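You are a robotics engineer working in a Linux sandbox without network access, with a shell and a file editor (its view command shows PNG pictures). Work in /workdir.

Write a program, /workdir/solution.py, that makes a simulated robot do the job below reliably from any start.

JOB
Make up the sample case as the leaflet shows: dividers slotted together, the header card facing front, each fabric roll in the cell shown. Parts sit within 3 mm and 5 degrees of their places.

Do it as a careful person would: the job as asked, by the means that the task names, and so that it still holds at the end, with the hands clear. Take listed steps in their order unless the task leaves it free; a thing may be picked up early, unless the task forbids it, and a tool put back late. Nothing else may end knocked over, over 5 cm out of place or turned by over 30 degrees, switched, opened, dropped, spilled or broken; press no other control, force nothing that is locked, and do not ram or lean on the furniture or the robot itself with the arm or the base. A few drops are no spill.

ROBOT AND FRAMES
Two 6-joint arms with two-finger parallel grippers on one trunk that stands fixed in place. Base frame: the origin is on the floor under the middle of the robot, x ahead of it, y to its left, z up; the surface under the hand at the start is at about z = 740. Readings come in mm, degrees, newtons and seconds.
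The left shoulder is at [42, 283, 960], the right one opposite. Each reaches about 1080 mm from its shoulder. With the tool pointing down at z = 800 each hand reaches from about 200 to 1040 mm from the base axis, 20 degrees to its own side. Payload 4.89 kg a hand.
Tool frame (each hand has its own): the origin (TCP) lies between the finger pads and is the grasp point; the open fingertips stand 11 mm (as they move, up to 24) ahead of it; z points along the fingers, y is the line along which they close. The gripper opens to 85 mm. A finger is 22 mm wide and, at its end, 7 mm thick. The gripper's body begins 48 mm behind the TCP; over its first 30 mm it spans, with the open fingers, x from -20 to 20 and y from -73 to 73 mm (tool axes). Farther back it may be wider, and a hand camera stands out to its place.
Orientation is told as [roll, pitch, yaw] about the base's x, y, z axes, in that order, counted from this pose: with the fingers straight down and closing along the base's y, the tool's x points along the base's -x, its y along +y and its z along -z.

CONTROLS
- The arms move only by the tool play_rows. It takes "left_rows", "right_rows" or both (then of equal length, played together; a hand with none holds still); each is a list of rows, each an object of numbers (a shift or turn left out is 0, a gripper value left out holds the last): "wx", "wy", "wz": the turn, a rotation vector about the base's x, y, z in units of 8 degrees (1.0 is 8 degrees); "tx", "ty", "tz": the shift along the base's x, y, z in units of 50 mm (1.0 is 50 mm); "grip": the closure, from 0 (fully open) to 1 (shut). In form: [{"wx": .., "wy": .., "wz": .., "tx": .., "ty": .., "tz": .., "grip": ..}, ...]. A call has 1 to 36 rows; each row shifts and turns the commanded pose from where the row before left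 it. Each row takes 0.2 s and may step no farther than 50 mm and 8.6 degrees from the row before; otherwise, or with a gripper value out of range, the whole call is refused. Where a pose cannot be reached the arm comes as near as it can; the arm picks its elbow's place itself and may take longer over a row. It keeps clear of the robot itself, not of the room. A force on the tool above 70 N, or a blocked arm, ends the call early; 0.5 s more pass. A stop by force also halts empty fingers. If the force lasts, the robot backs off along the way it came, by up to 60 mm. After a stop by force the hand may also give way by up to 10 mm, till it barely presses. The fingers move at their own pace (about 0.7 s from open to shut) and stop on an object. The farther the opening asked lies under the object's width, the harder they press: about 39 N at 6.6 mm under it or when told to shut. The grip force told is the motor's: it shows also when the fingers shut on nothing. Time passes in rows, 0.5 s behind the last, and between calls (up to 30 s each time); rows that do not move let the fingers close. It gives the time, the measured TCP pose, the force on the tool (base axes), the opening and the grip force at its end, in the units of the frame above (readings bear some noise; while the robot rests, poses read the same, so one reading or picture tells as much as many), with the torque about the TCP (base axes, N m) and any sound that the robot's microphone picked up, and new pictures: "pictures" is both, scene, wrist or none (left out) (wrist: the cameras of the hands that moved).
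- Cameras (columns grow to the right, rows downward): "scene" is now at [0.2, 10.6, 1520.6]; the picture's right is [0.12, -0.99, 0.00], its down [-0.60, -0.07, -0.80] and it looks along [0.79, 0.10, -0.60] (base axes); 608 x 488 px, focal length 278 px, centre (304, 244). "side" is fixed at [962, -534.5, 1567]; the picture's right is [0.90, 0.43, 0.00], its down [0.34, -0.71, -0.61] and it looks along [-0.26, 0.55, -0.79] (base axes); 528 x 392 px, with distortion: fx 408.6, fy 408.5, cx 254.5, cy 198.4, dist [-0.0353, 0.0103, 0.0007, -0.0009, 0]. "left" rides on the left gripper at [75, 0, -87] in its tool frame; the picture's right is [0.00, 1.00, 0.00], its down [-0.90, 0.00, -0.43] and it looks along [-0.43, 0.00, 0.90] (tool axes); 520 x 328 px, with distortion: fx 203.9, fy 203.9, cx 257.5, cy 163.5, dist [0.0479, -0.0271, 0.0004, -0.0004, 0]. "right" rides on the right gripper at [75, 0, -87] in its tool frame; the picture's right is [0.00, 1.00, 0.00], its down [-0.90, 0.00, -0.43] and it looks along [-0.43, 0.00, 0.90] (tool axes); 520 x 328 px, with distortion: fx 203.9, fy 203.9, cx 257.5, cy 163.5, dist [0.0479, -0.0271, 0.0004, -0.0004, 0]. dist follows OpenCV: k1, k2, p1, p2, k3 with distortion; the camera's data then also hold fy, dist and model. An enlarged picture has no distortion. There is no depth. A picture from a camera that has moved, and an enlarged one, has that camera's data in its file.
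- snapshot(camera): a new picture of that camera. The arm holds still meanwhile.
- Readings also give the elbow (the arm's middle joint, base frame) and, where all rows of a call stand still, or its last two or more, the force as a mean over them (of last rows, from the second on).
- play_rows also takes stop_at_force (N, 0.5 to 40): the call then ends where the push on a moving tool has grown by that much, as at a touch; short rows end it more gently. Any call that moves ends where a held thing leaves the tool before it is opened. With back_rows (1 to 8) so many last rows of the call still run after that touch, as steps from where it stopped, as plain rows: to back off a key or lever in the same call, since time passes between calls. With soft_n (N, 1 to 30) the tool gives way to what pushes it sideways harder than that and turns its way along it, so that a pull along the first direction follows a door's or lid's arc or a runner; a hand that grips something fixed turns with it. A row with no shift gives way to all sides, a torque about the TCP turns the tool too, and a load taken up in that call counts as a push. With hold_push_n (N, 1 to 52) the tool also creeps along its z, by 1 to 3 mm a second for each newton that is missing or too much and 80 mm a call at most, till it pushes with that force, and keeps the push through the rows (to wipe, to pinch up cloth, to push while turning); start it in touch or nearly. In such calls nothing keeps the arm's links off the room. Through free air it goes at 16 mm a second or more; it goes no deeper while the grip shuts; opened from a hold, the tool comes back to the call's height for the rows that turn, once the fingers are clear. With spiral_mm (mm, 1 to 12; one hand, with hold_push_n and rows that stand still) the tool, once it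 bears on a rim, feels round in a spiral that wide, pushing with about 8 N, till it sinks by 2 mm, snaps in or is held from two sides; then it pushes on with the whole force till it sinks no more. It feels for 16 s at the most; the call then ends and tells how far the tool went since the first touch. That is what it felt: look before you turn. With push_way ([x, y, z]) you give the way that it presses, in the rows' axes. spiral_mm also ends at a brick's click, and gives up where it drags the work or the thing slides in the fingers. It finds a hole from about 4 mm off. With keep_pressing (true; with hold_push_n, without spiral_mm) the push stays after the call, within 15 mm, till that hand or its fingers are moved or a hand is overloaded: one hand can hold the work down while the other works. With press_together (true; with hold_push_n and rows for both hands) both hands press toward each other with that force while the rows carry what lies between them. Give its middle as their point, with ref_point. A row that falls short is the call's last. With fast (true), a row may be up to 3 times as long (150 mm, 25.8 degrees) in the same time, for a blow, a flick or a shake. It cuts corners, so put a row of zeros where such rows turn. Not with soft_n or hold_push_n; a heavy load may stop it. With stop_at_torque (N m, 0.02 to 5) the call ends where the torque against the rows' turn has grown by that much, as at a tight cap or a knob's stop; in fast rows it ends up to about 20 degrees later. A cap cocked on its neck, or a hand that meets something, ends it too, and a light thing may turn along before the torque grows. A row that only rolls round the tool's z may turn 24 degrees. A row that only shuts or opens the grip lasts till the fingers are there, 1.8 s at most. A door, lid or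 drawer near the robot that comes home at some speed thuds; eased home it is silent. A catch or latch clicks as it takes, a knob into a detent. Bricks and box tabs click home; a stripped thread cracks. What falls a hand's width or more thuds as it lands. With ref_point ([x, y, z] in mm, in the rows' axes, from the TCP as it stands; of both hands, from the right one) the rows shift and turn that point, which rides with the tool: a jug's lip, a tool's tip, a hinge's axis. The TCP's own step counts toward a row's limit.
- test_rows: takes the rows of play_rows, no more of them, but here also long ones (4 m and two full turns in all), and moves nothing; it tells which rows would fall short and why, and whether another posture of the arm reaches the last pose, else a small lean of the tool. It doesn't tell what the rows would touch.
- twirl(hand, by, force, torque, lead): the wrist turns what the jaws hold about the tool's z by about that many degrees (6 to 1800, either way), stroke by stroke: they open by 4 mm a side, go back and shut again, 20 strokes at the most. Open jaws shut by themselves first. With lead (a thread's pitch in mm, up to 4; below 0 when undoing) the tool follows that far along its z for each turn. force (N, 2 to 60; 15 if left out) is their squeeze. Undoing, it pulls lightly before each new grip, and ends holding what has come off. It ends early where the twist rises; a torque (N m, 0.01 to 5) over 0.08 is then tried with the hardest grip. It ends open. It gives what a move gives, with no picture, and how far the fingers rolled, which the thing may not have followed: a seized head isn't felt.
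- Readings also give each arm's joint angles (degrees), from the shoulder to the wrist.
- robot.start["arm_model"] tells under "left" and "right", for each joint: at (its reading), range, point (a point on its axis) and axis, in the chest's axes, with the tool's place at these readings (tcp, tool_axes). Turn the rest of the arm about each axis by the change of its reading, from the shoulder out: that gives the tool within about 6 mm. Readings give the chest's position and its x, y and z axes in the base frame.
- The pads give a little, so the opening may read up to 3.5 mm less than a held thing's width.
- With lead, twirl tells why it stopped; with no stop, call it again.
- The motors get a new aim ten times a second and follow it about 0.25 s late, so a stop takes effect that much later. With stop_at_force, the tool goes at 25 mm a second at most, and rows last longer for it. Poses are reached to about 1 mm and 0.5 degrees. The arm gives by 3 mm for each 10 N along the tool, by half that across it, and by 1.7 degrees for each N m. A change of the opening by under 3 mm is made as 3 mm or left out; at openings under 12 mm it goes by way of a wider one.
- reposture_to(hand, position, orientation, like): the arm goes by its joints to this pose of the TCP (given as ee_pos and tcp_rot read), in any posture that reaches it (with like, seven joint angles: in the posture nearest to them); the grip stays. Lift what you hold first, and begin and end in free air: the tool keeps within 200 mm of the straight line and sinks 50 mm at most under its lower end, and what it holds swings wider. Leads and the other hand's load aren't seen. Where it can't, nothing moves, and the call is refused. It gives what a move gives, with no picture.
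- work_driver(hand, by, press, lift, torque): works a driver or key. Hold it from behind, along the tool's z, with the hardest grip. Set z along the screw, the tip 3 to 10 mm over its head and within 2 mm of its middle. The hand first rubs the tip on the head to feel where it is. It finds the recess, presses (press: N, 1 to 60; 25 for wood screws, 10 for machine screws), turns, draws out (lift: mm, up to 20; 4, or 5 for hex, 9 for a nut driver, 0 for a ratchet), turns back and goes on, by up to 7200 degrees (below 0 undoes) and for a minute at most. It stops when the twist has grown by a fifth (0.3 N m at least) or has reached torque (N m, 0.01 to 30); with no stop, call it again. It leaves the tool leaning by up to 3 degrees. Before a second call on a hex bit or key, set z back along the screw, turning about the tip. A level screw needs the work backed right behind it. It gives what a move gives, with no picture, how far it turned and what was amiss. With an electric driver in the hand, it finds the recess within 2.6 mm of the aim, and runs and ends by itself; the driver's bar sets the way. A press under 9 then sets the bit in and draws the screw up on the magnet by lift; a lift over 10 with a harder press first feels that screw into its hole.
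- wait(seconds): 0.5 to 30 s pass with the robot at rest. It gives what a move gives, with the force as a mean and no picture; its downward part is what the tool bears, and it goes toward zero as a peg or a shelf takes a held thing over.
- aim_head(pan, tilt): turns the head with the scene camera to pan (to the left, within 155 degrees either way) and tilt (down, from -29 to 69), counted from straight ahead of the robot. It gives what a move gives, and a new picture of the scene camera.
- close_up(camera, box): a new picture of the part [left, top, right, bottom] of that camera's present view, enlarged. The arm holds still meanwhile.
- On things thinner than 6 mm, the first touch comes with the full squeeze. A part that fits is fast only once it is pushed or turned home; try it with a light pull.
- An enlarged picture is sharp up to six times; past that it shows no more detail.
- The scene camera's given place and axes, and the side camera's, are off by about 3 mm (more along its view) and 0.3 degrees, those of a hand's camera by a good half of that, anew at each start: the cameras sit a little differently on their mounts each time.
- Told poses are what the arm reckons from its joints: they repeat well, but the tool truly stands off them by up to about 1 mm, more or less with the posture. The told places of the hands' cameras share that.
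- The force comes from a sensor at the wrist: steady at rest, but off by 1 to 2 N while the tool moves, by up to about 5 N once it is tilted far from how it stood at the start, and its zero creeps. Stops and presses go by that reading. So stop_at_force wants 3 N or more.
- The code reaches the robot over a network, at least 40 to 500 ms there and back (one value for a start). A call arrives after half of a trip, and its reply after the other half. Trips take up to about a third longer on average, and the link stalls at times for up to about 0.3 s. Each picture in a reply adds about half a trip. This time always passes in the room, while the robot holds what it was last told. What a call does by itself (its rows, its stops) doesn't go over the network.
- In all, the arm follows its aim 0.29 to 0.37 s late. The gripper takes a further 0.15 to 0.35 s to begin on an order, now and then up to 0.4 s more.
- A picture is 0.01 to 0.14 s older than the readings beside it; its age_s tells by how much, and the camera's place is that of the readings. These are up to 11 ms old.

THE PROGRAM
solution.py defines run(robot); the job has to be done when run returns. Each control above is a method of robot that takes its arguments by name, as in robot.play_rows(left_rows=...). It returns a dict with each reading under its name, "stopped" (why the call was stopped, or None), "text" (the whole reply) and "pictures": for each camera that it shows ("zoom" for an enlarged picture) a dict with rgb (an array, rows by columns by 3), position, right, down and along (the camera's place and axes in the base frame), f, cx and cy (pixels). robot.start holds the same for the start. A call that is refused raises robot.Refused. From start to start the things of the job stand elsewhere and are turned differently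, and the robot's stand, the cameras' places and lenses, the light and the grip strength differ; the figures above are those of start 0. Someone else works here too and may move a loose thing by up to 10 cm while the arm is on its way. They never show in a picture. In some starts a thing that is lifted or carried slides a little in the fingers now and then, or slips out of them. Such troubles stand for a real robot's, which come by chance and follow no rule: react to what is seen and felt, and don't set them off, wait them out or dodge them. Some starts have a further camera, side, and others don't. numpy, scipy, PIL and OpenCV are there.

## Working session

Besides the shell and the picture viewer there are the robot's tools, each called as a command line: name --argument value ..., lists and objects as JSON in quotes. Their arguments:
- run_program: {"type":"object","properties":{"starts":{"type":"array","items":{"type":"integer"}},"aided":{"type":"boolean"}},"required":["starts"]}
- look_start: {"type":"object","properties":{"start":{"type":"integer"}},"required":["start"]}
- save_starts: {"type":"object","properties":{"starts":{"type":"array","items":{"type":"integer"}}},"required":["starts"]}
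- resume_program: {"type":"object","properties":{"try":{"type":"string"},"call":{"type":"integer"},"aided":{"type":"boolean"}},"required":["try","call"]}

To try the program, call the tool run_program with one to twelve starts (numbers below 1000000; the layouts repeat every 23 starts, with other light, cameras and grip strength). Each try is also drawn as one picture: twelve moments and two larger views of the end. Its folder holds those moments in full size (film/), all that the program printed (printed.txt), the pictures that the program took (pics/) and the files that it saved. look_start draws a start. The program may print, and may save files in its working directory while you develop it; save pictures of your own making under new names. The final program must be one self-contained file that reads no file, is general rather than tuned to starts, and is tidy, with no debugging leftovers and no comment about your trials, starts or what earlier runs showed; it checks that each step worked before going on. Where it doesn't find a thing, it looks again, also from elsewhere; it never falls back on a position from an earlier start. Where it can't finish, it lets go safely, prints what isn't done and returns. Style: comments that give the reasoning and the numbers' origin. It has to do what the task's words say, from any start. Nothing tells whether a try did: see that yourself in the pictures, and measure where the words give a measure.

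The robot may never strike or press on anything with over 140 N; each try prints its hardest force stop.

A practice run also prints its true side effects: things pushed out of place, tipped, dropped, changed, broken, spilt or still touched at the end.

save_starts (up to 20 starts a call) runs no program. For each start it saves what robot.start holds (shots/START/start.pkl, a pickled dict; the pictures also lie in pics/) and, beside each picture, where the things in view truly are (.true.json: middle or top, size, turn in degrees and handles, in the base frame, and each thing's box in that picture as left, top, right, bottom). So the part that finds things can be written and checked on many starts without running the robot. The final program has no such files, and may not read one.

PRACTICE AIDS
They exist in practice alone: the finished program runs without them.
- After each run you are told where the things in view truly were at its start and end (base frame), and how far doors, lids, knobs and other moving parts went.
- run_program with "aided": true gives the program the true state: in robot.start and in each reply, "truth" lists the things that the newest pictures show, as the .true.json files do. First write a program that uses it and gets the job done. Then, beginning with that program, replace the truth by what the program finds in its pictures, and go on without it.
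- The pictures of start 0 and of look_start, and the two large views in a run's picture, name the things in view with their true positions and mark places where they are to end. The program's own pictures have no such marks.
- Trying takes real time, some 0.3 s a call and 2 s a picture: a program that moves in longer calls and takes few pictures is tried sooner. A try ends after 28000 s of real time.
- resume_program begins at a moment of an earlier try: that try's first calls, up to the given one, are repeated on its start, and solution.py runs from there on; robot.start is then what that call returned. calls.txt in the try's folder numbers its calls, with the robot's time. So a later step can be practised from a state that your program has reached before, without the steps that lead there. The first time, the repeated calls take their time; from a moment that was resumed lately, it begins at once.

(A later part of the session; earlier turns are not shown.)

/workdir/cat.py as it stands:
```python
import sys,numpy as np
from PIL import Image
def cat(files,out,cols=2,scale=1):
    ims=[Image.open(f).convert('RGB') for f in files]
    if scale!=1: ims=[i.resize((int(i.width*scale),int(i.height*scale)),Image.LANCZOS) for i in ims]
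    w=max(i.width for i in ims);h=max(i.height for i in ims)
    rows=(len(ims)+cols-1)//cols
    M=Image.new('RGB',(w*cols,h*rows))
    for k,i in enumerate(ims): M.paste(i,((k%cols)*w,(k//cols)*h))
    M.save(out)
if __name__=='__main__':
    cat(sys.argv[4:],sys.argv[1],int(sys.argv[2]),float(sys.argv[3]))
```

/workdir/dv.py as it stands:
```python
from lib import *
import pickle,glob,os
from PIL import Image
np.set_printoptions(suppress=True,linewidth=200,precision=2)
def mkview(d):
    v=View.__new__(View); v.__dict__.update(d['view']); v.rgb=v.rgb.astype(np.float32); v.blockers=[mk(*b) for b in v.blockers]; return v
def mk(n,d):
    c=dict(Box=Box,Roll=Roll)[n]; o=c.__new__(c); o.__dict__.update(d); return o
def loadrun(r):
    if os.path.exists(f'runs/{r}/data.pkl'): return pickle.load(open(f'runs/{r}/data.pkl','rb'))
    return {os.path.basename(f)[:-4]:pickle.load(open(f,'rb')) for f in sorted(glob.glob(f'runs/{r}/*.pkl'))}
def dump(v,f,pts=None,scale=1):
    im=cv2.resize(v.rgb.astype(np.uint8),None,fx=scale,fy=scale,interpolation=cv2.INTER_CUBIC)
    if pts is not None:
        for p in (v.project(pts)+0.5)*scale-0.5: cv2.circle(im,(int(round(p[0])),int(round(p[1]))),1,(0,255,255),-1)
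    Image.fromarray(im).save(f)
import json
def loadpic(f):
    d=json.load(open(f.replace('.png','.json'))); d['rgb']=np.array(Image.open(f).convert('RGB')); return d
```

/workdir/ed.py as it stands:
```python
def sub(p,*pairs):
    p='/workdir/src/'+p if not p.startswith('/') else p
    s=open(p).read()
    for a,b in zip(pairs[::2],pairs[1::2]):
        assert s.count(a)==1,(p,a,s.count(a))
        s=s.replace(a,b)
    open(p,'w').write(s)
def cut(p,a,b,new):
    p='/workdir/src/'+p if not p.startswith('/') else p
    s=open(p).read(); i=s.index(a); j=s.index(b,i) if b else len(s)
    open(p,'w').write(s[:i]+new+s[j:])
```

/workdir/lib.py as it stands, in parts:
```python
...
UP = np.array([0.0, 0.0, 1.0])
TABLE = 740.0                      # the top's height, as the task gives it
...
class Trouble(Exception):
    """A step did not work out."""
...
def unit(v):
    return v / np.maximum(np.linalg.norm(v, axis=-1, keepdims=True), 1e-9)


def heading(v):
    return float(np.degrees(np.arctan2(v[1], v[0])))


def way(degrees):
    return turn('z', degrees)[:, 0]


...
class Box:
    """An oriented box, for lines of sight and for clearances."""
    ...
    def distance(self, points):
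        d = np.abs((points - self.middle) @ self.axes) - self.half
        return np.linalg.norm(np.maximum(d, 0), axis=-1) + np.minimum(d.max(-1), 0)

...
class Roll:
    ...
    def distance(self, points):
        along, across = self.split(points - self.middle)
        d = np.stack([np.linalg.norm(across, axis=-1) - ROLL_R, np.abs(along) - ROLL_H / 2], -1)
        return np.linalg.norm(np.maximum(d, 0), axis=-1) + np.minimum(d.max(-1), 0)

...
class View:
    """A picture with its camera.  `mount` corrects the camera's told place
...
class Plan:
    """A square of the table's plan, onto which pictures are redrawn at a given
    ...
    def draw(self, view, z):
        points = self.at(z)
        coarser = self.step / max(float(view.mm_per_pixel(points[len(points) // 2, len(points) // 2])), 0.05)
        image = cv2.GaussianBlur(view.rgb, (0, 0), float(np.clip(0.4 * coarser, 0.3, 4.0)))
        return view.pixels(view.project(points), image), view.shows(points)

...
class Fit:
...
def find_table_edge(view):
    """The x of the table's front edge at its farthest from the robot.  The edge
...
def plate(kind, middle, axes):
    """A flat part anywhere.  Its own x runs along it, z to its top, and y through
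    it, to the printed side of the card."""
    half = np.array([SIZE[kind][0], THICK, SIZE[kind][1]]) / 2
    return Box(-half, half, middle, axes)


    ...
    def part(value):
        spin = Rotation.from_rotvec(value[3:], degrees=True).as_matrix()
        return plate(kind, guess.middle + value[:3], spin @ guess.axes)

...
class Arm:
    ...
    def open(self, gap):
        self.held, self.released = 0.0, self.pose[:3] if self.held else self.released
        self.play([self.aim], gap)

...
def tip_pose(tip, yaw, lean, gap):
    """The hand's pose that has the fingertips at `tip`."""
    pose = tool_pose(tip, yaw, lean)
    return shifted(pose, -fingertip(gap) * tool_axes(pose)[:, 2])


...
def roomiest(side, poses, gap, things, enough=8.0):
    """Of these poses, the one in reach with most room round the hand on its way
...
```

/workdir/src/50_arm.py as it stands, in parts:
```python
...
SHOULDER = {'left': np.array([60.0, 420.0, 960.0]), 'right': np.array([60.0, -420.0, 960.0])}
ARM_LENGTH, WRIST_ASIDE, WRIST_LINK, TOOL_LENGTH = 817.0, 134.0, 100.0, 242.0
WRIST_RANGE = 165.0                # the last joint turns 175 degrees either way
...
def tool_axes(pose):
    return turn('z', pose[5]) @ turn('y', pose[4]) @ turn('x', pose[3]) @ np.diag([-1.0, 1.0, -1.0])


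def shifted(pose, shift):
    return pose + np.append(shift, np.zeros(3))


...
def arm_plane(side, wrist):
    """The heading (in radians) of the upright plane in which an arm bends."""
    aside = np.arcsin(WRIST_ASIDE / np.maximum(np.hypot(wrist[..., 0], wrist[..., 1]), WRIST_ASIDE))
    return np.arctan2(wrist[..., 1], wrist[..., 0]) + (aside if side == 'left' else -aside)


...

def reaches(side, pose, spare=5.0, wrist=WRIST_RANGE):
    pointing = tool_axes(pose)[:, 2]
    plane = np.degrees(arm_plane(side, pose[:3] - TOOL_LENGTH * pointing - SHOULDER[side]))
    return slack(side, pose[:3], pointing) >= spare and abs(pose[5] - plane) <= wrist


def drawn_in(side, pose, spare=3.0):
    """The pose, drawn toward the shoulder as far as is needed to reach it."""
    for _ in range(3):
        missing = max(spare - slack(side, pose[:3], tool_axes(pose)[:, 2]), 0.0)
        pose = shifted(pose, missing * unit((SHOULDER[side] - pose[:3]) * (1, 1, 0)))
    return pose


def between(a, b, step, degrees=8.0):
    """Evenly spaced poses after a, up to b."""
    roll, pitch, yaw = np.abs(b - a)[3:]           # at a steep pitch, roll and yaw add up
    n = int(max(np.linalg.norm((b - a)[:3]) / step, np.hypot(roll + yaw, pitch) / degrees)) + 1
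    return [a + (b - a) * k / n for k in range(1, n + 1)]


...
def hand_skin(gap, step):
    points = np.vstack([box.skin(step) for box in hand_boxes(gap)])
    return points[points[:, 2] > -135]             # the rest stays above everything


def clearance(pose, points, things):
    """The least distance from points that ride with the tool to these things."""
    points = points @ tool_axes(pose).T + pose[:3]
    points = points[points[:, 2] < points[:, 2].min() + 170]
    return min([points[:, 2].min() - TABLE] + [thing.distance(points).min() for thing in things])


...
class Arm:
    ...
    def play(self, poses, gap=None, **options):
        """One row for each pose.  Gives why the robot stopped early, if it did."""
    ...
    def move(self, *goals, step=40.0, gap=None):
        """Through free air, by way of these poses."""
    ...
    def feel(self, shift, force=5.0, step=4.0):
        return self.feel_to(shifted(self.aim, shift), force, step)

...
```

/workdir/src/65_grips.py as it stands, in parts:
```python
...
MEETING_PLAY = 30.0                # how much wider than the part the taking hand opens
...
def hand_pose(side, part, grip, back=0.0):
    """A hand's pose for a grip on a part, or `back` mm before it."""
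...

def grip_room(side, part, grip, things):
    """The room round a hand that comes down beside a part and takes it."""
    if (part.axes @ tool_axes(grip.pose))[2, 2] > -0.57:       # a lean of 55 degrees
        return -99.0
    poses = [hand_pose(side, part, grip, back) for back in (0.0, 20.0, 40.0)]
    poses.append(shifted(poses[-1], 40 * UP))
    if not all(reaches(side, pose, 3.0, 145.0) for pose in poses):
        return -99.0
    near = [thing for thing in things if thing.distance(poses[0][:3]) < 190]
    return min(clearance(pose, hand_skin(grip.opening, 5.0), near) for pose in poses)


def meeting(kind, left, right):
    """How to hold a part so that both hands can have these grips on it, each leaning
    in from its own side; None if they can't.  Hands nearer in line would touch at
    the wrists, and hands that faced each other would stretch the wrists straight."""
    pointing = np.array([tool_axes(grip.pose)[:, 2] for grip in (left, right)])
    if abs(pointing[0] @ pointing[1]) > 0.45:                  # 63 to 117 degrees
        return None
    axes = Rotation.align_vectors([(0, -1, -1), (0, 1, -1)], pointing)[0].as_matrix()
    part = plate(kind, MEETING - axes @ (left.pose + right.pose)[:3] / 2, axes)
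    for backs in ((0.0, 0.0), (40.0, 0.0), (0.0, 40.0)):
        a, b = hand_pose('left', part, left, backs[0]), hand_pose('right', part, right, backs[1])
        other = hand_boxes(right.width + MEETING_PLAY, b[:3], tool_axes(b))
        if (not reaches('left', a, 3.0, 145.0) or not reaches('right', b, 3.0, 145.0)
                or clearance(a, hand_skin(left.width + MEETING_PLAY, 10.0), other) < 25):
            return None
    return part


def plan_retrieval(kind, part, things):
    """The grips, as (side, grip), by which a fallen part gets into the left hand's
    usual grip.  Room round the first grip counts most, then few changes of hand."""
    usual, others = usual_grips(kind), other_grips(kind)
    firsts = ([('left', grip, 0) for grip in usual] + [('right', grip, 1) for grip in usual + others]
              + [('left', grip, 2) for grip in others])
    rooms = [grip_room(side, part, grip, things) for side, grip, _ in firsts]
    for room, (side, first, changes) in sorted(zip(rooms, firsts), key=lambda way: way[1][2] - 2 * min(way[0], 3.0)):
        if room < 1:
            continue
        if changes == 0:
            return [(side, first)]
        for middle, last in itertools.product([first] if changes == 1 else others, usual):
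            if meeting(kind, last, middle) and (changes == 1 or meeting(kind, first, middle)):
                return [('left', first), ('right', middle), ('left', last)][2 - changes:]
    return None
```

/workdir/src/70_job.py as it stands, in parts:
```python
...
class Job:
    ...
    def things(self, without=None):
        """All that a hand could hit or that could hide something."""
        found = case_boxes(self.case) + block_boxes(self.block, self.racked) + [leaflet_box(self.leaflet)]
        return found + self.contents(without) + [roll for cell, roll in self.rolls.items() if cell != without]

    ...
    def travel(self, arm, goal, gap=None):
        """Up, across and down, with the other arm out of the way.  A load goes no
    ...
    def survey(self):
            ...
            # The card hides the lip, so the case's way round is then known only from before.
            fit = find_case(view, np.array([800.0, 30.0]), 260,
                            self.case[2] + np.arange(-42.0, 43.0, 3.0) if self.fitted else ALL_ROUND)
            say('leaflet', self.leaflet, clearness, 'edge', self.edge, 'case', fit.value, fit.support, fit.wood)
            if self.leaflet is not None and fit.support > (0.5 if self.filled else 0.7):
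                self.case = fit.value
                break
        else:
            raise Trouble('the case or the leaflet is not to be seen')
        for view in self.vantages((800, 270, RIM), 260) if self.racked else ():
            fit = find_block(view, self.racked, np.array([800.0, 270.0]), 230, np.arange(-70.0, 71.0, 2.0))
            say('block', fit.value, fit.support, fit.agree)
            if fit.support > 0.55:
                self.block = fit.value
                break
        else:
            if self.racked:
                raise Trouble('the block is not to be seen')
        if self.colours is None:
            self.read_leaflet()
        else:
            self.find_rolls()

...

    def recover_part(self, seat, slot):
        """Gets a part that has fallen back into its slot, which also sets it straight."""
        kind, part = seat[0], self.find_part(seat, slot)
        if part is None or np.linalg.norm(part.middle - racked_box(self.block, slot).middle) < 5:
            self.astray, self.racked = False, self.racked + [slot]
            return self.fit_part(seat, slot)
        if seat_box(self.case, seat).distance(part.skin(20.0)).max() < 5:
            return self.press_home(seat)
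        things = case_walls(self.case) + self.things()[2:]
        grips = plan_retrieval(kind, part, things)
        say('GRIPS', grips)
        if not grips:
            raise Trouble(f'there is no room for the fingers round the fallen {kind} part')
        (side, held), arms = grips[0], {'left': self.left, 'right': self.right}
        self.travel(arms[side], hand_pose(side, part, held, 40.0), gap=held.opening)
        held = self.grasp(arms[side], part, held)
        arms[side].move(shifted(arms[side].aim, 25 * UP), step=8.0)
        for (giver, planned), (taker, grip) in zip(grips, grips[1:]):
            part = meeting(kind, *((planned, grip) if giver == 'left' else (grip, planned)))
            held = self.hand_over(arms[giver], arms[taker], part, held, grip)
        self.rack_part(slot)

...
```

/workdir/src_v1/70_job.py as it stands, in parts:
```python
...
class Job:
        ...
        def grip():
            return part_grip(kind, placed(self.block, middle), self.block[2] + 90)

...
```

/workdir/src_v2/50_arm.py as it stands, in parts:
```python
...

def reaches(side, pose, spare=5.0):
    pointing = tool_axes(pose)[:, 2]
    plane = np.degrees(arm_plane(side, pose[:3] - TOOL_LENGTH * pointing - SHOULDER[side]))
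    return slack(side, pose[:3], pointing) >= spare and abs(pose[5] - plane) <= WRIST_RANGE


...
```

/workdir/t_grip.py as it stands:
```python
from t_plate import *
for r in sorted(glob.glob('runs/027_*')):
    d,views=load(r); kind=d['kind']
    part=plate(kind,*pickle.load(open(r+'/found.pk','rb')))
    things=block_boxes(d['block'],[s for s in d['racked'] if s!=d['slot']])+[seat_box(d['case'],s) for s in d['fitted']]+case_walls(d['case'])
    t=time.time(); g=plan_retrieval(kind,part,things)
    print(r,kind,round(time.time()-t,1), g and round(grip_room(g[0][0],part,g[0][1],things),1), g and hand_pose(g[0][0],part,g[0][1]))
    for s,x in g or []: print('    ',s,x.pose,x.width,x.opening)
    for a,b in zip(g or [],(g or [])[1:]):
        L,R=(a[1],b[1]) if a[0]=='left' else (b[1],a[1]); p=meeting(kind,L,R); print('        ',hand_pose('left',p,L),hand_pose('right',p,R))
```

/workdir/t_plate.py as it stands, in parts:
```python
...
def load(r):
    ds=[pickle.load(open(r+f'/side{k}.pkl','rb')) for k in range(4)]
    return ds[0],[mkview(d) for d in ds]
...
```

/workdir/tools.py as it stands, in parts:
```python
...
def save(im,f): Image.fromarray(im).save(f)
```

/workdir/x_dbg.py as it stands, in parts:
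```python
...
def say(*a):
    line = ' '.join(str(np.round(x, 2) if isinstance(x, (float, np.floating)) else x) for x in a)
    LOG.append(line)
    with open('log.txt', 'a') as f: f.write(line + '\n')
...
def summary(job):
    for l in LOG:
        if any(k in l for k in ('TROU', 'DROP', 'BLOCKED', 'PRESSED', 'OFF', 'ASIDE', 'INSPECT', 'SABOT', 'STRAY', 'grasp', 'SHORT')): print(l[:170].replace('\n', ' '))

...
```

resume_program --try "027_start119" --call 118

```text
start 119: the program ran to its end; ended at 352 s after 58 calls; force stops 0; side effects: none; picture: runs/033_start119/film.png
truly, at the start (base frame, mm): sample case middle [830.0, -20.0, 769.0], turned -89.0 degrees; long divider middle [773.0, 182.0, 768.0], turned -76.0 degrees; cross divider middle [850.0, 202.0, 768.0], turned -76.0 degrees; long divider middle [811.0, 192.0, 768.0], turned -76.0 degrees; cross divider middle [889.0, 212.0, 768.0], turned -76.0 degrees; header card middle [925.0, 221.0, 810.0], turned -76.0 degrees; fabric roll middle [866.0, -278.0, 775.0], turned -91.0 degrees; fabric roll middle [920.0, -337.0, 775.0], turned -82.0 degrees; fabric roll middle [756.0, -171.0, 775.0], turned 103.0 degrees; fabric roll middle [925.0, -166.0, 775.0], turned -97.0 degrees; fabric roll middle [702.0, -255.0, 775.0], turned 165.0 degrees; fabric roll middle [927.0, -253.0, 775.0], turned -68.0 degrees; fabric roll middle [780.0, -320.0, 775.0], turned -114.0 degrees; fabric roll middle [856.0, -375.0, 775.0], turned -91.0 degrees; fabric roll middle [826.0, -219.0, 775.0], turned -92.0 degrees; slotted block middle [850.0, 202.0, 750.0], turned -76.0 degrees
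truly, at the end (base frame, mm): sample case middle [825.0, -19.0, 769.0], turned -83.0 degrees; long divider middle [844.0, -16.0, 767.0], turned -83.0 degrees; cross divider middle [824.0, -44.0, 767.0], turned 7.0 degrees; long divider middle [797.0, -22.0, 767.0], turned -83.0 degrees; cross divider middle [817.0, 6.0, 767.0], turned -173.0 degrees; header card middle [901.0, -8.0, 809.0], turned -83.0 degrees; fabric roll middle [866.0, -278.0, 775.0], turned -91.0 degrees; fabric roll middle [920.0, -337.0, 775.0], turned -82.0 degrees; fabric roll middle [756.0, -171.0, 775.0], turned 103.0 degrees; fabric roll middle [925.0, -166.0, 775.0], turned -97.0 degrees; fabric roll middle [702.0, -255.0, 775.0], turned 165.0 degrees; fabric roll middle [927.0, -253.0, 775.0], turned -68.0 degrees; fabric roll middle [780.0, -320.0, 775.0], turned -114.0 degrees; fabric roll middle [856.0, -375.0, 775.0], turned -91.0 degrees; fabric roll middle [826.0, -219.0, 775.0], turned -92.0 degrees
resumed 027_start119 118
RECOVERED
STRAY 0.92 [826.83 178.63 762.69] [ 0.12 -0.99  0.  ] [-0.99 -0.12 -0.01]
grasp left [826.56 178.62 786.83   0.65  -0.06 -83.21] [-1.16 -0.02 -5.43  0.05 -0.24  0.21] [0.3 0.2 0.7]
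grasp right [700.   -38.18 981.11  45.     0.     0.  ] [ 0.2  -0.12  0.09  0.   -0.1   0.1 ] [ 1.5  2.9 -0.4]
grasp left [700.    37.55 942.5   -0.   -45.   -90.  ] [ 0.3  -0.05 -0.4  -0.3   0.1   0.2 ] [-1.   3.   0.5]
```

resume_program --try "027_start122" --call 112

```text
start 122: the program ran to its end; ended at 359 s after 61 calls; force stops 0; side effects: none; picture: runs/034_start122/film.png
truly, at the start (base frame, mm): sample case middle [853.0, -20.0, 769.0], turned -90.0 degrees; long divider middle [827.0, 200.0, 768.0], turned -92.0 degrees; cross divider middle [907.0, 197.0, 768.0], turned -92.0 degrees; long divider middle [867.0, 198.0, 768.0], turned -92.0 degrees; cross divider middle [947.0, 196.0, 768.0], turned -92.0 degrees; header card middle [984.0, 195.0, 810.0], turned -92.0 degrees; fabric roll middle [856.0, -271.0, 775.0], turned -111.0 degrees; fabric roll middle [984.0, -352.0, 775.0], turned -11.0 degrees; fabric roll middle [704.0, -183.0, 775.0], turned -88.0 degrees; fabric roll middle [930.0, -172.0, 775.0], turned -90.0 degrees; fabric roll middle [733.0, -370.0, 775.0], turned -111.0 degrees; fabric roll middle [987.0, -253.0, 775.0], turned 9.0 degrees; fabric roll middle [677.0, -250.0, 775.0], turned -83.0 degrees; fabric roll middle [867.0, -377.0, 775.0], turned -118.0 degrees; fabric roll middle [766.0, -211.0, 775.0], turned -90.0 degrees; slotted block middle [907.0, 197.0, 750.0], turned -92.0 degrees
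truly, at the end (base frame, mm): sample case middle [831.0, -12.0, 769.0], turned -84.0 degrees; long divider middle [849.0, -10.0, 767.0], turned -84.0 degrees; cross divider middle [829.0, -38.0, 767.0], turned 6.0 degrees; long divider middle [803.0, -15.0, 767.0], turned -84.0 degrees; cross divider middle [824.0, 13.0, 767.0], turned -174.0 degrees; header card middle [907.0, -3.0, 809.0], turned -84.0 degrees; fabric roll middle [856.0, -271.0, 775.0], turned -111.0 degrees; fabric roll middle [984.0, -352.0, 775.0], turned -11.0 degrees; fabric roll middle [704.0, -183.0, 775.0], turned -88.0 degrees; fabric roll middle [930.0, -172.0, 775.0], turned -90.0 degrees; fabric roll middle [733.0, -370.0, 775.0], turned -111.0 degrees; fabric roll middle [987.0, -253.0, 775.0], turned 9.0 degrees; fabric roll middle [677.0, -250.0, 775.0], turned -83.0 degrees; fabric roll middle [867.0, -377.0, 775.0], turned -118.0 degrees; fabric roll middle [766.0, -211.0, 775.0], turned -90.0 degrees
resumed 027_start122 112
RECOVERED
STRAY 0.9 [840.04  95.55 782.37] [-0.72 -0.67  0.2 ] [-0.7   0.68 -0.24]
grasp left [ 839.46  102.97  805.34   13.96  -11.38 -137.09] [ 0.74 -1.67 -4.14  0.04 -0.22  0.19] [ 0.1 -0.1  0. ]
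grasp right [700.   -38.18 981.11  45.     0.     0.  ] [ 0.3  -0.52  0.49  0.   -0.1  -0.2 ] [-0.7 -3.1 -0.1]
grasp left [700.    37.55 942.5   -0.   -45.   -90.  ] [ 0.4   0.35 -1.6   0.2   0.3  -0.2 ] [ 0.7 -0.7 -1.9]
```

resume_program --try "025_start98" --call 34

```text
start 98: the program ran to its end; ended at 316 s after 114 calls; force stops 0; side effects: none; picture: runs/035_start98/film.png
truly, at the start (base frame, mm): sample case middle [818.0, -58.0, 769.0], turned 85.0 degrees; long divider middle [744.0, 189.0, 768.0], turned -114.0 degrees; cross divider middle [816.0, 156.0, 768.0], turned -114.0 degrees; long divider middle [780.0, 172.0, 768.0], turned -114.0 degrees; cross divider middle [853.0, 139.0, 768.0], turned -114.0 degrees; header card middle [887.0, 124.0, 810.0], turned -114.0 degrees; fabric roll middle [839.0, -283.0, 775.0], turned -87.0 degrees; fabric roll middle [1022.0, -294.0, 775.0], turned -35.0 degrees; fabric roll middle [756.0, -199.0, 775.0], turned -71.0 degrees; fabric roll middle [921.0, -198.0, 775.0], turned -83.0 degrees; fabric roll middle [746.0, -340.0, 775.0], turned -140.0 degrees; fabric roll middle [938.0, -311.0, 775.0], turned 13.0 degrees; fabric roll middle [672.0, -196.0, 775.0], turned -61.0 degrees; fabric roll middle [839.0, -353.0, 775.0], turned -72.0 degrees; fabric roll middle [823.0, -207.0, 775.0], turned -107.0 degrees; slotted block middle [816.0, 156.0, 750.0], turned -114.0 degrees
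truly, at the end (base frame, mm): sample case middle [746.0, -57.0, 769.0], turned -65.0 degrees; long divider middle [763.0, -49.0, 767.0], turned -65.0 degrees; cross divider middle [819.0, 155.0, 768.0], turned -115.0 degrees; long divider middle [783.0, 172.0, 768.0], turned -115.0 degrees; cross divider middle [856.0, 139.0, 768.0], turned -115.0 degrees; header card middle [887.0, 124.0, 810.0], turned -115.0 degrees; fabric roll middle [839.0, -283.0, 775.0], turned -87.0 degrees; fabric roll middle [1022.0, -294.0, 775.0], turned -35.0 degrees; fabric roll middle [709.0, -257.0, 775.0], turned -67.0 degrees; fabric roll middle [921.0, -198.0, 775.0], turned -83.0 degrees; fabric roll middle [746.0, -340.0, 775.0], turned -140.0 degrees; fabric roll middle [938.0, -311.0, 775.0], turned 13.0 degrees; fabric roll middle [672.0, -196.0, 775.0], turned -61.0 degrees; fabric roll middle [839.0, -353.0, 775.0], turned -72.0 degrees; fabric roll middle [823.0, -207.0, 775.0], turned -107.0 degrees
resumed 025_start98 34
RECOVERED
INSPECT 2 [ 709.59 -254.58  773.95] 0.08 0.7
STRAY 0.9 [747.61 -41.46 771.51] [ 0.37 -0.89 -0.27] [-0.92 -0.39  0.02]
grasp right [724.22  16.14 814.38   1.11 -15.95 112.53] [-0.12  1.76 -5.08 -0.01  0.05 -0.03] [ 0.1 -0.4  0.5]
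grasp left [664.23  18.56 961.49 -45.     0.    -0.  ] [ 0.17  0.64  0.11  0.2  -0.2  -0.2 ] [-2.5  0.3  0.2]
long BLOCKED [-0.34 -0.37  7.74] [-0.36  1.27 10.5 ] [0.11 0.09 0.04] -6.5
long BLOCKED [0.32 0.59 7.64] [ 0.44 -0.24  3.8 ] [-0.02 -0.01  0.02] -3.36
long BLOCKED [ 1.69 -1.2   7.74] [0.19 0.31 4.2 ] [0.   0.07 0.01] -18.13
long BLOCKED [2.46 1.68 7.74] [ 1.12 -1.25  3.9 ] [ 0.    0.09 -0.02] -36.71
long BLOCKED [ 4.12 -1.96  7.64] [2.24 1.35 4.8 ] [ 0.05  0.06 -0.01] -34.15
long BLOCKED [5.47 2.07 7.94] [-2.12 -0.42  4.2 ] [ 0.06 -0.1   0.02] 49.19
long BLOCKED [ 4.27 -2.99  7.84] [ 0.72 -1.1   5.  ] [-0.01  0.05  0.01] -16.86
TROUBLE the long part does not go in
INSPECT 1 [1025.27 -290.56  768.82] 0.36 0.93
STRAY 0.92 [747.   190.39 768.6 ] [-0.42 -0.91 -0.  ] [-0. -0.  1.]
```

resume_program --try "022_start48" --call 56

```text
start 48: the program ran to its end; ended at 257 s after 49 calls; force stops 0; side effects: none; picture: runs/036_start48/film.png
truly, at the start (base frame, mm): sample case middle [835.0, 128.0, 769.0], turned 91.0 degrees; long divider middle [762.0, 384.0, 768.0], turned -111.0 degrees; cross divider middle [836.0, 355.0, 768.0], turned -111.0 degrees; long divider middle [799.0, 369.0, 768.0], turned -111.0 degrees; cross divider middle [874.0, 340.0, 768.0], turned -111.0 degrees; header card middle [908.0, 326.0, 810.0], turned -111.0 degrees; fabric roll middle [928.0, -131.0, 775.0], turned -88.0 degrees; fabric roll middle [940.0, -195.0, 775.0], turned -76.0 degrees; fabric roll middle [791.0, -114.0, 775.0], turned -96.0 degrees; fabric roll middle [934.0, -30.0, 775.0], turned -97.0 degrees; fabric roll middle [630.0, -189.0, 775.0], turned -64.0 degrees; fabric roll middle [857.0, -118.0, 775.0], turned 61.0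 degrees; fabric roll middle [706.0, -152.0, 775.0], turned -82.0 degrees; fabric roll middle [825.0, -190.0, 775.0], turned -74.0 degrees; fabric roll middle [681.0, -28.0, 775.0], turned -54.0 degrees; slotted block middle [836.0, 355.0, 750.0], turned -111.0 degrees
truly, at the end (base frame, mm): sample case middle [834.0, 103.0, 769.0], turned -65.0 degrees; long divider middle [851.0, 110.0, 767.0], turned -65.0 degrees; cross divider middle [828.0, 358.0, 768.0], turned -112.0 degrees; long divider middle [806.0, 361.0, 761.0], turned -112.0 degrees; cross divider middle [865.0, 343.0, 768.0], turned -112.0 degrees; header card middle [898.0, 331.0, 810.0], turned -112.0 degrees; fabric roll middle [928.0, -131.0, 775.0], turned -88.0 degrees; fabric roll middle [940.0, -195.0, 775.0], turned -76.0 degrees; fabric roll middle [791.0, -114.0, 775.0], turned -96.0 degrees; fabric roll middle [934.0, -30.0, 775.0], turned -97.0 degrees; fabric roll middle [630.0, -189.0, 775.0], turned -64.0 degrees; fabric roll middle [857.0, -118.0, 775.0], turned 61.0 degrees; fabric roll middle [706.0, -152.0, 775.0], turned -82.0 degrees; fabric roll middle [825.0, -190.0, 775.0], turned -74.0 degrees; fabric roll middle [681.0, -28.0, 775.0], turned -54.0 degrees
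resumed 022_start48 56
FAILED there is no room for the fingers round the fallen long part
INSPECT 3 [935.88 -29.63 772.84] 0.22 0.99
STRAY 0.87 [806.3  360.65 762.59] [0.36 0.93 0.01] [ 0.93 -0.36  0.04]
TROUBLE there is no room for the fingers round the fallen long part
INSPECT 1 [ 940.33 -195.12  773.14] 0.13 0.89
STRAY 0.81 [806.43 360.48 762.64] [-0.36 -0.93 -0.  ] [ 0.93 -0.36  0.03]
TROUBLE there is no room for the fingers round the fallen long part
INSPECT 3 [935.81 -29.73 772.9 ] 0.23 0.99
STRAY 0.86 [806.27 360.59 762.65] [0.36 0.93 0.  ] [ 0.93 -0.36  0.03]
TROUBLE there is no room for the fingers round the fallen long part
```

resume_program --try "022_start50" --call 76

```text
start 50: the program ran to its end; ended at 249 s after 51 calls; force stops 0; side effects: none; picture: runs/037_start50/film.png
truly, at the start (base frame, mm): sample case middle [830.0, -20.0, 769.0], turned -89.0 degrees; long divider middle [773.0, 182.0, 768.0], turned -76.0 degrees; cross divider middle [850.0, 202.0, 768.0], turned -76.0 degrees; long divider middle [811.0, 192.0, 768.0], turned -76.0 degrees; cross divider middle [889.0, 212.0, 768.0], turned -76.0 degrees; header card middle [925.0, 221.0, 810.0], turned -76.0 degrees; fabric roll middle [866.0, -278.0, 775.0], turned -91.0 degrees; fabric roll middle [920.0, -337.0, 775.0], turned -82.0 degrees; fabric roll middle [756.0, -171.0, 775.0], turned 103.0 degrees; fabric roll middle [925.0, -166.0, 775.0], turned -97.0 degrees; fabric roll middle [702.0, -255.0, 775.0], turned 165.0 degrees; fabric roll middle [927.0, -253.0, 775.0], turned -68.0 degrees; fabric roll middle [780.0, -320.0, 775.0], turned -114.0 degrees; fabric roll middle [856.0, -375.0, 775.0], turned -91.0 degrees; fabric roll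 middle [826.0, -219.0, 775.0], turned -92.0 degrees; slotted block middle [850.0, 202.0, 750.0], turned -76.0 degrees
truly, at the end (base frame, mm): sample case middle [823.0, -20.0, 769.0], turned -83.0 degrees; long divider middle [842.0, -18.0, 767.0], turned -83.0 degrees; cross divider middle [852.0, 203.0, 768.0], turned -76.0 degrees; long divider middle [795.0, -24.0, 767.0], turned -83.0 degrees; cross divider middle [892.0, 213.0, 768.0], turned -76.0 degrees; header card middle [900.0, -10.0, 809.0], turned -83.0 degrees; fabric roll middle [866.0, -278.0, 775.0], turned -91.0 degrees; fabric roll middle [920.0, -337.0, 775.0], turned -82.0 degrees; fabric roll middle [756.0, -171.0, 775.0], turned 103.0 degrees; fabric roll middle [925.0, -166.0, 775.0], turned -97.0 degrees; fabric roll middle [702.0, -255.0, 775.0], turned 165.0 degrees; fabric roll middle [927.0, -253.0, 775.0], turned -68.0 degrees; fabric roll middle [780.0, -320.0, 775.0], turned -114.0 degrees; fabric roll middle [856.0, -375.0, 775.0], turned -91.0 degrees; fabric roll middle [826.0, -219.0, 775.0], turned -92.0 degrees
resumed 022_start50 76
RECOVERED
STRAY 0.87 [910.24 123.32 790.25] [-0.33  0.93  0.19] [-0.72 -0.37  0.58]
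grasp left [857.42 107.13 832.17 -52.36   4.12  89.46] [ 0.68 -0.73 -0.87 -0.04 -0.42 -0.16] [ 1.4  0.2 -0.1]
```

resume_program --try "022_start56" --call 60

```text
start 56: the program ran to its end; ended at 183 s after 26 calls; force stops 0; side effects: none; picture: runs/038_start56/film.png
truly, at the start (base frame, mm): sample case middle [821.0, 20.0, 769.0], turned -91.0 degrees; long divider middle [726.0, 236.0, 768.0], turned -89.0 degrees; cross divider middle [806.0, 237.0, 768.0], turned -89.0 degrees; long divider middle [766.0, 237.0, 768.0], turned -89.0 degrees; cross divider middle [846.0, 238.0, 768.0], turned -89.0 degrees; header card middle [884.0, 238.0, 810.0], turned -89.0 degrees; fabric roll middle [857.0, -221.0, 775.0], turned -87.0 degrees; fabric roll middle [932.0, -278.0, 775.0], turned -90.0 degrees; fabric roll middle [667.0, -62.0, 775.0], turned -14.0 degrees; fabric roll middle [985.0, -107.0, 775.0], turned 49.0 degrees; fabric roll middle [693.0, -209.0, 775.0], turned -116.0 degrees; fabric roll middle [1014.0, -178.0, 775.0], turned -121.0 degrees; fabric roll middle [734.0, -114.0, 775.0], turned 111.0 degrees; fabric roll middle [841.0, -332.0, 775.0], turned -108.0 degrees; fabric roll middle [818.0, -139.0, 775.0], turned -66.0 degrees; slotted block middle [806.0, 237.0, 750.0], turned -89.0 degrees
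truly, at the end (base frame, mm): sample case middle [821.0, 20.0, 769.0], turned -91.0 degrees; long divider middle [840.0, 19.0, 767.0], turned -91.0 degrees; cross divider middle [807.0, 237.0, 768.0], turned -89.0 degrees; long divider middle [793.0, 21.0, 767.0], turned -91.0 degrees; cross divider middle [847.0, 238.0, 768.0], turned -89.0 degrees; header card middle [832.0, 205.0, 790.0], turned 180.0 degrees; fabric roll middle [857.0, -221.0, 775.0], turned -87.0 degrees; fabric roll middle [932.0, -278.0, 775.0], turned -90.0 degrees; fabric roll middle [667.0, -62.0, 775.0], turned -14.0 degrees; fabric roll middle [985.0, -107.0, 775.0], turned 49.0 degrees; fabric roll middle [693.0, -209.0, 775.0], turned -116.0 degrees; fabric roll middle [1014.0, -178.0, 775.0], turned -121.0 degrees; fabric roll middle [734.0, -114.0, 775.0], turned 111.0 degrees; fabric roll middle [841.0, -332.0, 775.0], turned -108.0 degrees; fabric roll middle [818.0, -139.0, 775.0], turned -66.0 degrees
resumed 022_start56 60
FAILED the block is not to be seen
TROUBLE the block is not to be seen
TROUBLE the block is not to be seen
TROUBLE the block is not to be seen
```

resume_program --try "022_start49" --call 26

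```text
start 49: the program ran to its end; ended at 271 s after 63 calls; force stops 0; side effects: none; picture: runs/039_start49/film.png
truly, at the start (base frame, mm): sample case middle [852.0, 106.0, 769.0], turned -90.0 degrees; long divider middle [844.0, 379.0, 768.0], turned -123.0 degrees; cross divider middle [911.0, 335.0, 768.0], turned -123.0 degrees; long divider middle [877.0, 357.0, 768.0], turned -123.0 degrees; cross divider middle [944.0, 313.0, 768.0], turned -123.0 degrees; header card middle [975.0, 293.0, 810.0], turned -123.0 degrees; fabric roll middle [811.0, -133.0, 775.0], turned -86.0 degrees; fabric roll middle [883.0, -230.0, 775.0], turned -51.0 degrees; fabric roll middle [622.0, 56.0, 775.0], turned -98.0 degrees; fabric roll middle [896.0, -58.0, 775.0], turned -99.0 degrees; fabric roll middle [648.0, -190.0, 775.0], turned -40.0 degrees; fabric roll middle [988.0, -103.0, 775.0], turned -119.0 degrees; fabric roll middle [723.0, -130.0, 775.0], turned -95.0 degrees; fabric roll middle [812.0, -236.0, 775.0], turned -94.0 degrees; fabric roll middle [821.0, -51.0, 775.0], turned -89.0 degrees; slotted block middle [911.0, 335.0, 750.0], turned -123.0 degrees
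truly, at the end (base frame, mm): sample case middle [852.0, 106.0, 769.0], turned -90.0 degrees; long divider middle [764.0, 398.0, 780.0], turned -124.0 degrees; cross divider middle [814.0, 398.0, 768.0], turned -124.0 degrees; long divider middle [783.0, 420.0, 768.0], turned -124.0 degrees; cross divider middle [848.0, 376.0, 768.0], turned -124.0 degrees; header card middle [877.0, 357.0, 810.0], turned -124.0 degrees; fabric roll middle [811.0, -133.0, 775.0], turned -86.0 degrees; fabric roll middle [883.0, -230.0, 775.0], turned -51.0 degrees; fabric roll middle [622.0, 56.0, 775.0], turned -98.0 degrees; fabric roll middle [896.0, -58.0, 775.0], turned -99.0 degrees; fabric roll middle [648.0, -190.0, 775.0], turned -40.0 degrees; fabric roll middle [988.0, -103.0, 775.0], turned -119.0 degrees; fabric roll middle [723.0, -130.0, 775.0], turned -95.0 degrees; fabric roll middle [812.0, -236.0, 775.0], turned -94.0 degrees; fabric roll middle [821.0, -51.0, 775.0], turned -89.0 degrees
resumed 022_start49 26
FAILED the left fingers closed to 6 mm, not 3
INSPECT 3 [899.18 -59.6  773.16] 0.17 0.91
STRAY 0.85 [764.15 394.63 781.21] [-0.55 -0.83  0.01] [ 0.19 -0.12  0.97]
grasp left [ 769.67  391.14  808.81  -13.32   -0.29 -123.52] [ 0.73  0.16 -0.71 -0.08 -0.11  0.02] [ 0.5 -1.3  1. ]
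TROUBLE the left fingers closed to 6 mm, not 3
INSPECT 1 [ 887.28 -230.98  770.61] 0.06 0.94
STRAY 0.87 [763.84 394.81 781.22] [-0.55 -0.83  0.  ] [ 0.21 -0.14  0.97]
grasp left [ 769.82  390.85  808.66  -14.64   -0.03 -123.64] [ 1.18 -0.05 -0.66  0.04 -0.27  0.04] [-0.1 -1.3  0.8]
TROUBLE the left fingers closed to 6 mm, not 3
INSPECT 3 [899.32 -59.56 773.17] 0.17 0.93
STRAY 0.85 [763.8  395.04 780.97] [-0.55 -0.83  0.  ] [ 0.22 -0.15  0.96]
grasp left [ 770.07  390.91  808.32  -15.34   -0.08 -123.63] [ 0.43  0.29 -1.62  0.04 -0.22  0.03] [-0.5 -1.7  0.4]
TROUBLE the left fingers closed to 6 mm, not 3
```

```bash
cd /workdir && grep -E "^block" runs/038_start56/log.txt | head -4; ls runs/038_start56/pics | head -20 | tr '\n' ' '; ls runs/039_start49/pics | grep png | head -20| tr '\n' ' '; python - <<'EOF'
from dv import *
for k in (0,2):
    dump(mkview(pickle.load(open(f'runs/039_start49/side{k}.pkl','rb'))),f'v/s{k}.png')
dump(mkview(pickle.load(open(f'runs/036_start48/side1.pkl','rb'))),f'v/s3.png')
EOF
python cat.py v/a.png 2 1 v/s0.png v/s2.png v/s3.png $(ls runs/038_start56/pics/*.png | sed -n 4p)
```

```text
block [808.6  236.41   0.64] 0.46 1.0
block [806.93 236.83   0.57] 0.46 1.0
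block [805.73 236.71  -1.29] 0.37 1.0
block [806.74 237.41   0.58] 0.47 1.0
078_zoom.json 078_zoom.png 079_zoom.json 079_zoom.png 082_zoom.json 082_zoom.png 086_zoom.json 086_zoom.png 090_zoom.json 090_zoom.png 093_zoom.json 093_zoom.png 095_zoom.json 095_zoom.png 098_zoom.json 098_zoom.png 100_zoom.json 100_zoom.png 101_zoom.json 101_zoom.png 036_zoom.png 037_zoom.png 039_zoom.png 042_zoom.png 047_zoom.png 049_zoom.png 052_zoom.png 054_zoom.png 062_zoom.png 065_zoom.png 069_zoom.png 072_zoom.png 076_zoom.png 078_zoom.png 080_zoom.png 083_zoom.png 092_zoom.png 093_zoom.png 094_zoom.png 097_zoom.png 
```

View /workdir/v/a.png

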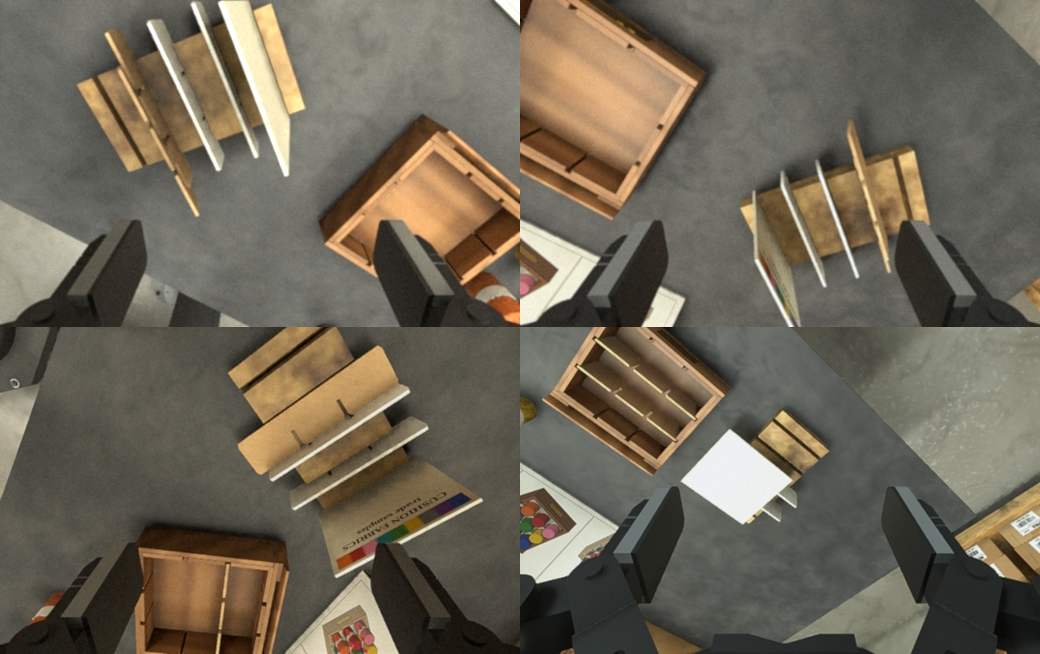

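```bash
cd /workdir && grep -n "def find_table_edge" -A14 src/45_leaflet.py && cat > /tmp/e3.py <<'EOF'
from ed import *
sub('50_arm.py','def reaches(side, pose, spare=5.0, wrist=WRIST_RANGE):','def reaches(side, pose, spare=5.0):',
'abs(pose[5] - plane) <= wrist','abs(pose[5] - plane) <= WRIST_RANGE',
'''def clearance(pose, points, things):
    """The least distance from points that ride with the tool to these things."""
''','''def clearance(pose, points, things, edge=0.0):
    """The least distance from points that ride with the tool to these things and to
    the table, which begins at `edge`."""
''',
'''    return min([points[:, 2].min() - TABLE] + [thing.distance(points).min() for thing in things])
''','''    table = np.maximum(points[:, 2] - TABLE, edge - points[:, 0]).min()
    return min([table] + [thing.distance(points).min() for thing in things])
''')
cut('65_grips.py','def grip_room(','def meeting(','''def handy(side, pose):
    """Whether an arm reaches a pose that leans far, with the wrist 35 degrees from
    straight and its last joint 25 degrees from its stop."""
    x, y, z = tool_axes(pose).T
    aside = way(np.degrees(arm_plane(side, pose[:3] - TOOL_LENGTH * z - SHOULDER[side])) + 90)
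    return (z[2] < 0.1 and abs(aside @ z) < 0.82 and abs(heading((aside @ y, aside @ x))) < 150
            and reaches(side, pose, 3.0))


def grip_room(side, part, grip, things, edge):
    """The room round a hand that comes down beside a part, moves in and closes on it."""
    poses = [hand_pose(side, part, grip, back) for back in (0.0, 20.0, 40.0)]
    poses.append(shifted(poses[-1], 40 * UP))
    if not all(handy(side, pose) for pose in poses):
        return -99.0
    room = clearance(poses[0], WRIST, things, edge) - 20
    near = [thing for thing in things if thing.distance(poses[0][:3]) < 190]
    for pose, gap in [(pose, grip.opening) for pose in poses] + [(poses[0], grip.width)]:
        room = min(room, clearance(pose, hand_skin(gap, 5.0), near, edge)) if room > 0 else room
    return room


''')
sub('65_grips.py',"""if (not reaches('left', a, 3.0, 145.0) or not reaches('right', b, 3.0, 145.0)
                or clearance(a, hand_skin(left.width + MEETING_PLAY, 10.0), other) < 25):""",
"""if not (handy('left', a) and handy('right', b)
                and clearance(a, hand_skin(left.width + MEETING_PLAY, 10.0), other) > 25):""",
'def plan_retrieval(kind, part, things):','def plan_retrieval(kind, part, things, edge):',
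'grip_room(side, part, grip, things) for','grip_room(side, part, grip, things, edge) for',
'''opens

''','''opens
WRIST = Box((-45, -45, -290), (45, 45, -135)).skin(15.0)   # what follows the hand, in the tool's frame

''')
open('/workdir/src/65_grips.py','a').write('''

def plan_slide(kind, part, things, edge):
    """A level shift that makes room for the fingers round a part that lies flat.  A
    divider needs little.  The card has to come 35 mm over the table's front edge."""
    if kind == 'card':
        shifts = np.outer(edge + 25 - part.middle[0], (1, 1, 0)) * [(1, k, 0) for k in (0, .3, -.3, .7, -.7, 1.2, -1.2)]
        if part.middle[2] > TABLE + 6:             # it will tip off what it lies on, and is then looked at again
            shifts = 90 * unit(shifts)
    else:
        shifts = [far * way(degrees) for far in (18.0, 32.0, 48.0) for degrees in range(0, 360, 30)]
    skin = part.skin(10.0)
    for shift in shifts:
        path = skin + np.linspace(0, 1, 30)[:, None, None] * shift
        if (all(thing.distance(path).min() > min(thing.distance(skin).min(), 0) - 1 for thing in things)
                and (kind == 'card' or plan_retrieval(kind, plate(kind, part.middle + shift, part.axes), things, edge))):
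            return shift
    raise Trouble(f'there is no room for the fingers round the fallen {kind} part')
''')
sub('70_job.py','''        grips = plan_retrieval(kind, part, things)
''','''        grips = plan_retrieval(kind, part, things, self.edge)
''','''            raise Trouble(f'there is no room for the fingers round the fallen {kind} part')
''','''            return self.slide_part(part, plan_slide(kind, part, things, self.edge), things)
''','''    def recover_part(self''','''    def slide_part(self, part, shift, things):
        """Wipes a part along with the fingertips, whose rubber holds it better than what it lies on."""
        arm, outward = self.left, heading(part.middle - SHOULDER['left'])
        room, pose = roomiest('left', [tip_pose(part.middle + 12 * UP, outward + 15.0 * k, lean, 0.0)
                                       for lean in (0.0, 25.0) for k in sorted(range(-8, 9), key=abs)], 0.0, things)
        say('SLIDE', shift, room, pose)
        if room < 1:
            raise Trouble('there is no room for the fingers on a fallen part')
        self.travel(arm, shifted(pose, 10 * UP), gap=0.0)
        arm.feel(-30 * UP, 3.0, 2.0)
        arm.play(between(arm.aim, drawn_in('left', shifted(arm.aim, shift)), 5.0), hold_push_n=4.0, push_way=[0, 0, -1])
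        arm.released = arm.pose[:3]
        arm.move(shifted(arm.aim, 40 * UP))

    def recover_part(self''',
'''        else:
            raise Trouble('the case or the leaflet is not to be seen')
''','''        else:
            if not self.astray:                    # a fallen part may cover it, or the block
                raise Trouble('the case or the leaflet is not to be seen')
''',
'''            if self.racked:
                raise Trouble('the block is not to be seen')''','''            if self.racked and not self.astray:
                raise Trouble('the block is not to be seen')''')
EOF
PYTHONPATH=. python /tmp/e3.py && sed -i "s/'grasp', 'SHORT'/'SLIDE', 'GRIPS', 'SHORT'/" x_dbg.py && sed -i "s/say('GRIPS', grips)/say('GRIPS', grips and hand_pose(grips[0][0], part, grips[0][1]), [(s, g.width, g.opening) for s, g in grips or []])/" src/70_job.py && ./build.sh x_dbg.py x_resume.py && sed -i 's/part,things)/part,things,560)/; s/g\[0\]\[1\],things)/g[0][1],things,560)/' t_grip.py && python t_grip.py | grep runs
```

```text
45:def find_table_edge(view):
46-    """The x of the table's front edge at its farthest from the robot.  The edge
47-    is where the grey mat gives way to a wooden rim, in a straight line."""
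48-    plan = Plan((600.0, 0.0), 300.0, 2.0)
49-    image, seen = plan.draw(view, TABLE)
50-    warmth = np.log(image[..., 0] + 10) - np.log(image[..., 2] + 10)
51-    step = np.clip(np.roll(warmth, 2, 1) - np.roll(warmth, -2, 1), -0.3, 0.3) * seen
52-    rows, columns = np.indices(step.shape)
53-    lines = [(step[rows, np.clip(columns + np.round(k * (rows - len(rows) / 2)).astype(int), 2, len(rows) - 3)]
54-              .mean(0), k) for k in np.arange(-0.1, 0.101, 0.005)]
55-    profile, k = max(lines, key=lambda line: line[0].max())
56-    return float(plan.xy[0, np.argmax(profile), 0] + 300 * abs(k))
runs/027_start112 cross 0.4 4.7 [741.63  46.78 813.91  -0.18  -0.14   1.33]
runs/027_start113 long 0.3 11.3 [795.25 236.24 814.65   0.63   0.79 -86.  ]
runs/027_start114 cross 1.1 25.2 [735.33  91.89 832.56   3.46 -61.64  44.54]
runs/027_start115 cross 1.6 19.1 [ 741.7   129.42  796.74   16.45    8.89 -103.14]
runs/027_start116 long 1.5 37.6 [809.77 180.55 823.46   0.47 -11.19 -89.66]
runs/027_start117 long 0.3 15.6 [753.18 301.06 801.72   6.63  -9.11 -98.5 ]
runs/027_start118 cross 0.9 25.1 [ 896.05  290.67  809.48    0.17   -0.04 -130.52]
runs/027_start119 cross 0.4 3.9 [826.77 178.66 786.76   0.38  -0.1  -83.23]
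runs/027_start120 card 0.2 None None
runs/027_start121 cross 0.5 4.0 [755.98 -96.2  813.85  -1.42   0.16  27.58]
runs/027_start122 cross 0.3 3.2 [ 839.55  103.17  805.27   14.16  -11.57 -137.1 ]
runs/027_start123 cross 1.7 12.9 [754.28 154.26 797.29  -0.17  -0.    85.9 ]
```

```bash
cd /workdir && python - <<'EOF'
from dv import *
ims=[]
for s in (0,5,9,14):
    st=pickle.load(open(f'shots/{s}/start.pkl','rb')); v=View(st['pictures']['scene'])
    plan=Plan((600.,0.),300.,2.0); im,seen=plan.draw(v,TABLE); e=find_table_edge(v); print(s,e)
    im=im.astype(np.uint8); im[::6,int((e-300)/2)]=(255,0,0); ims.append(im[:,40:220])
Image.fromarray(np.hstack(ims)).resize((1080,451)).save('v/a.png')
EOF
```

```text
0 516.0
5 613.5
9 613.5
14 614.0
```

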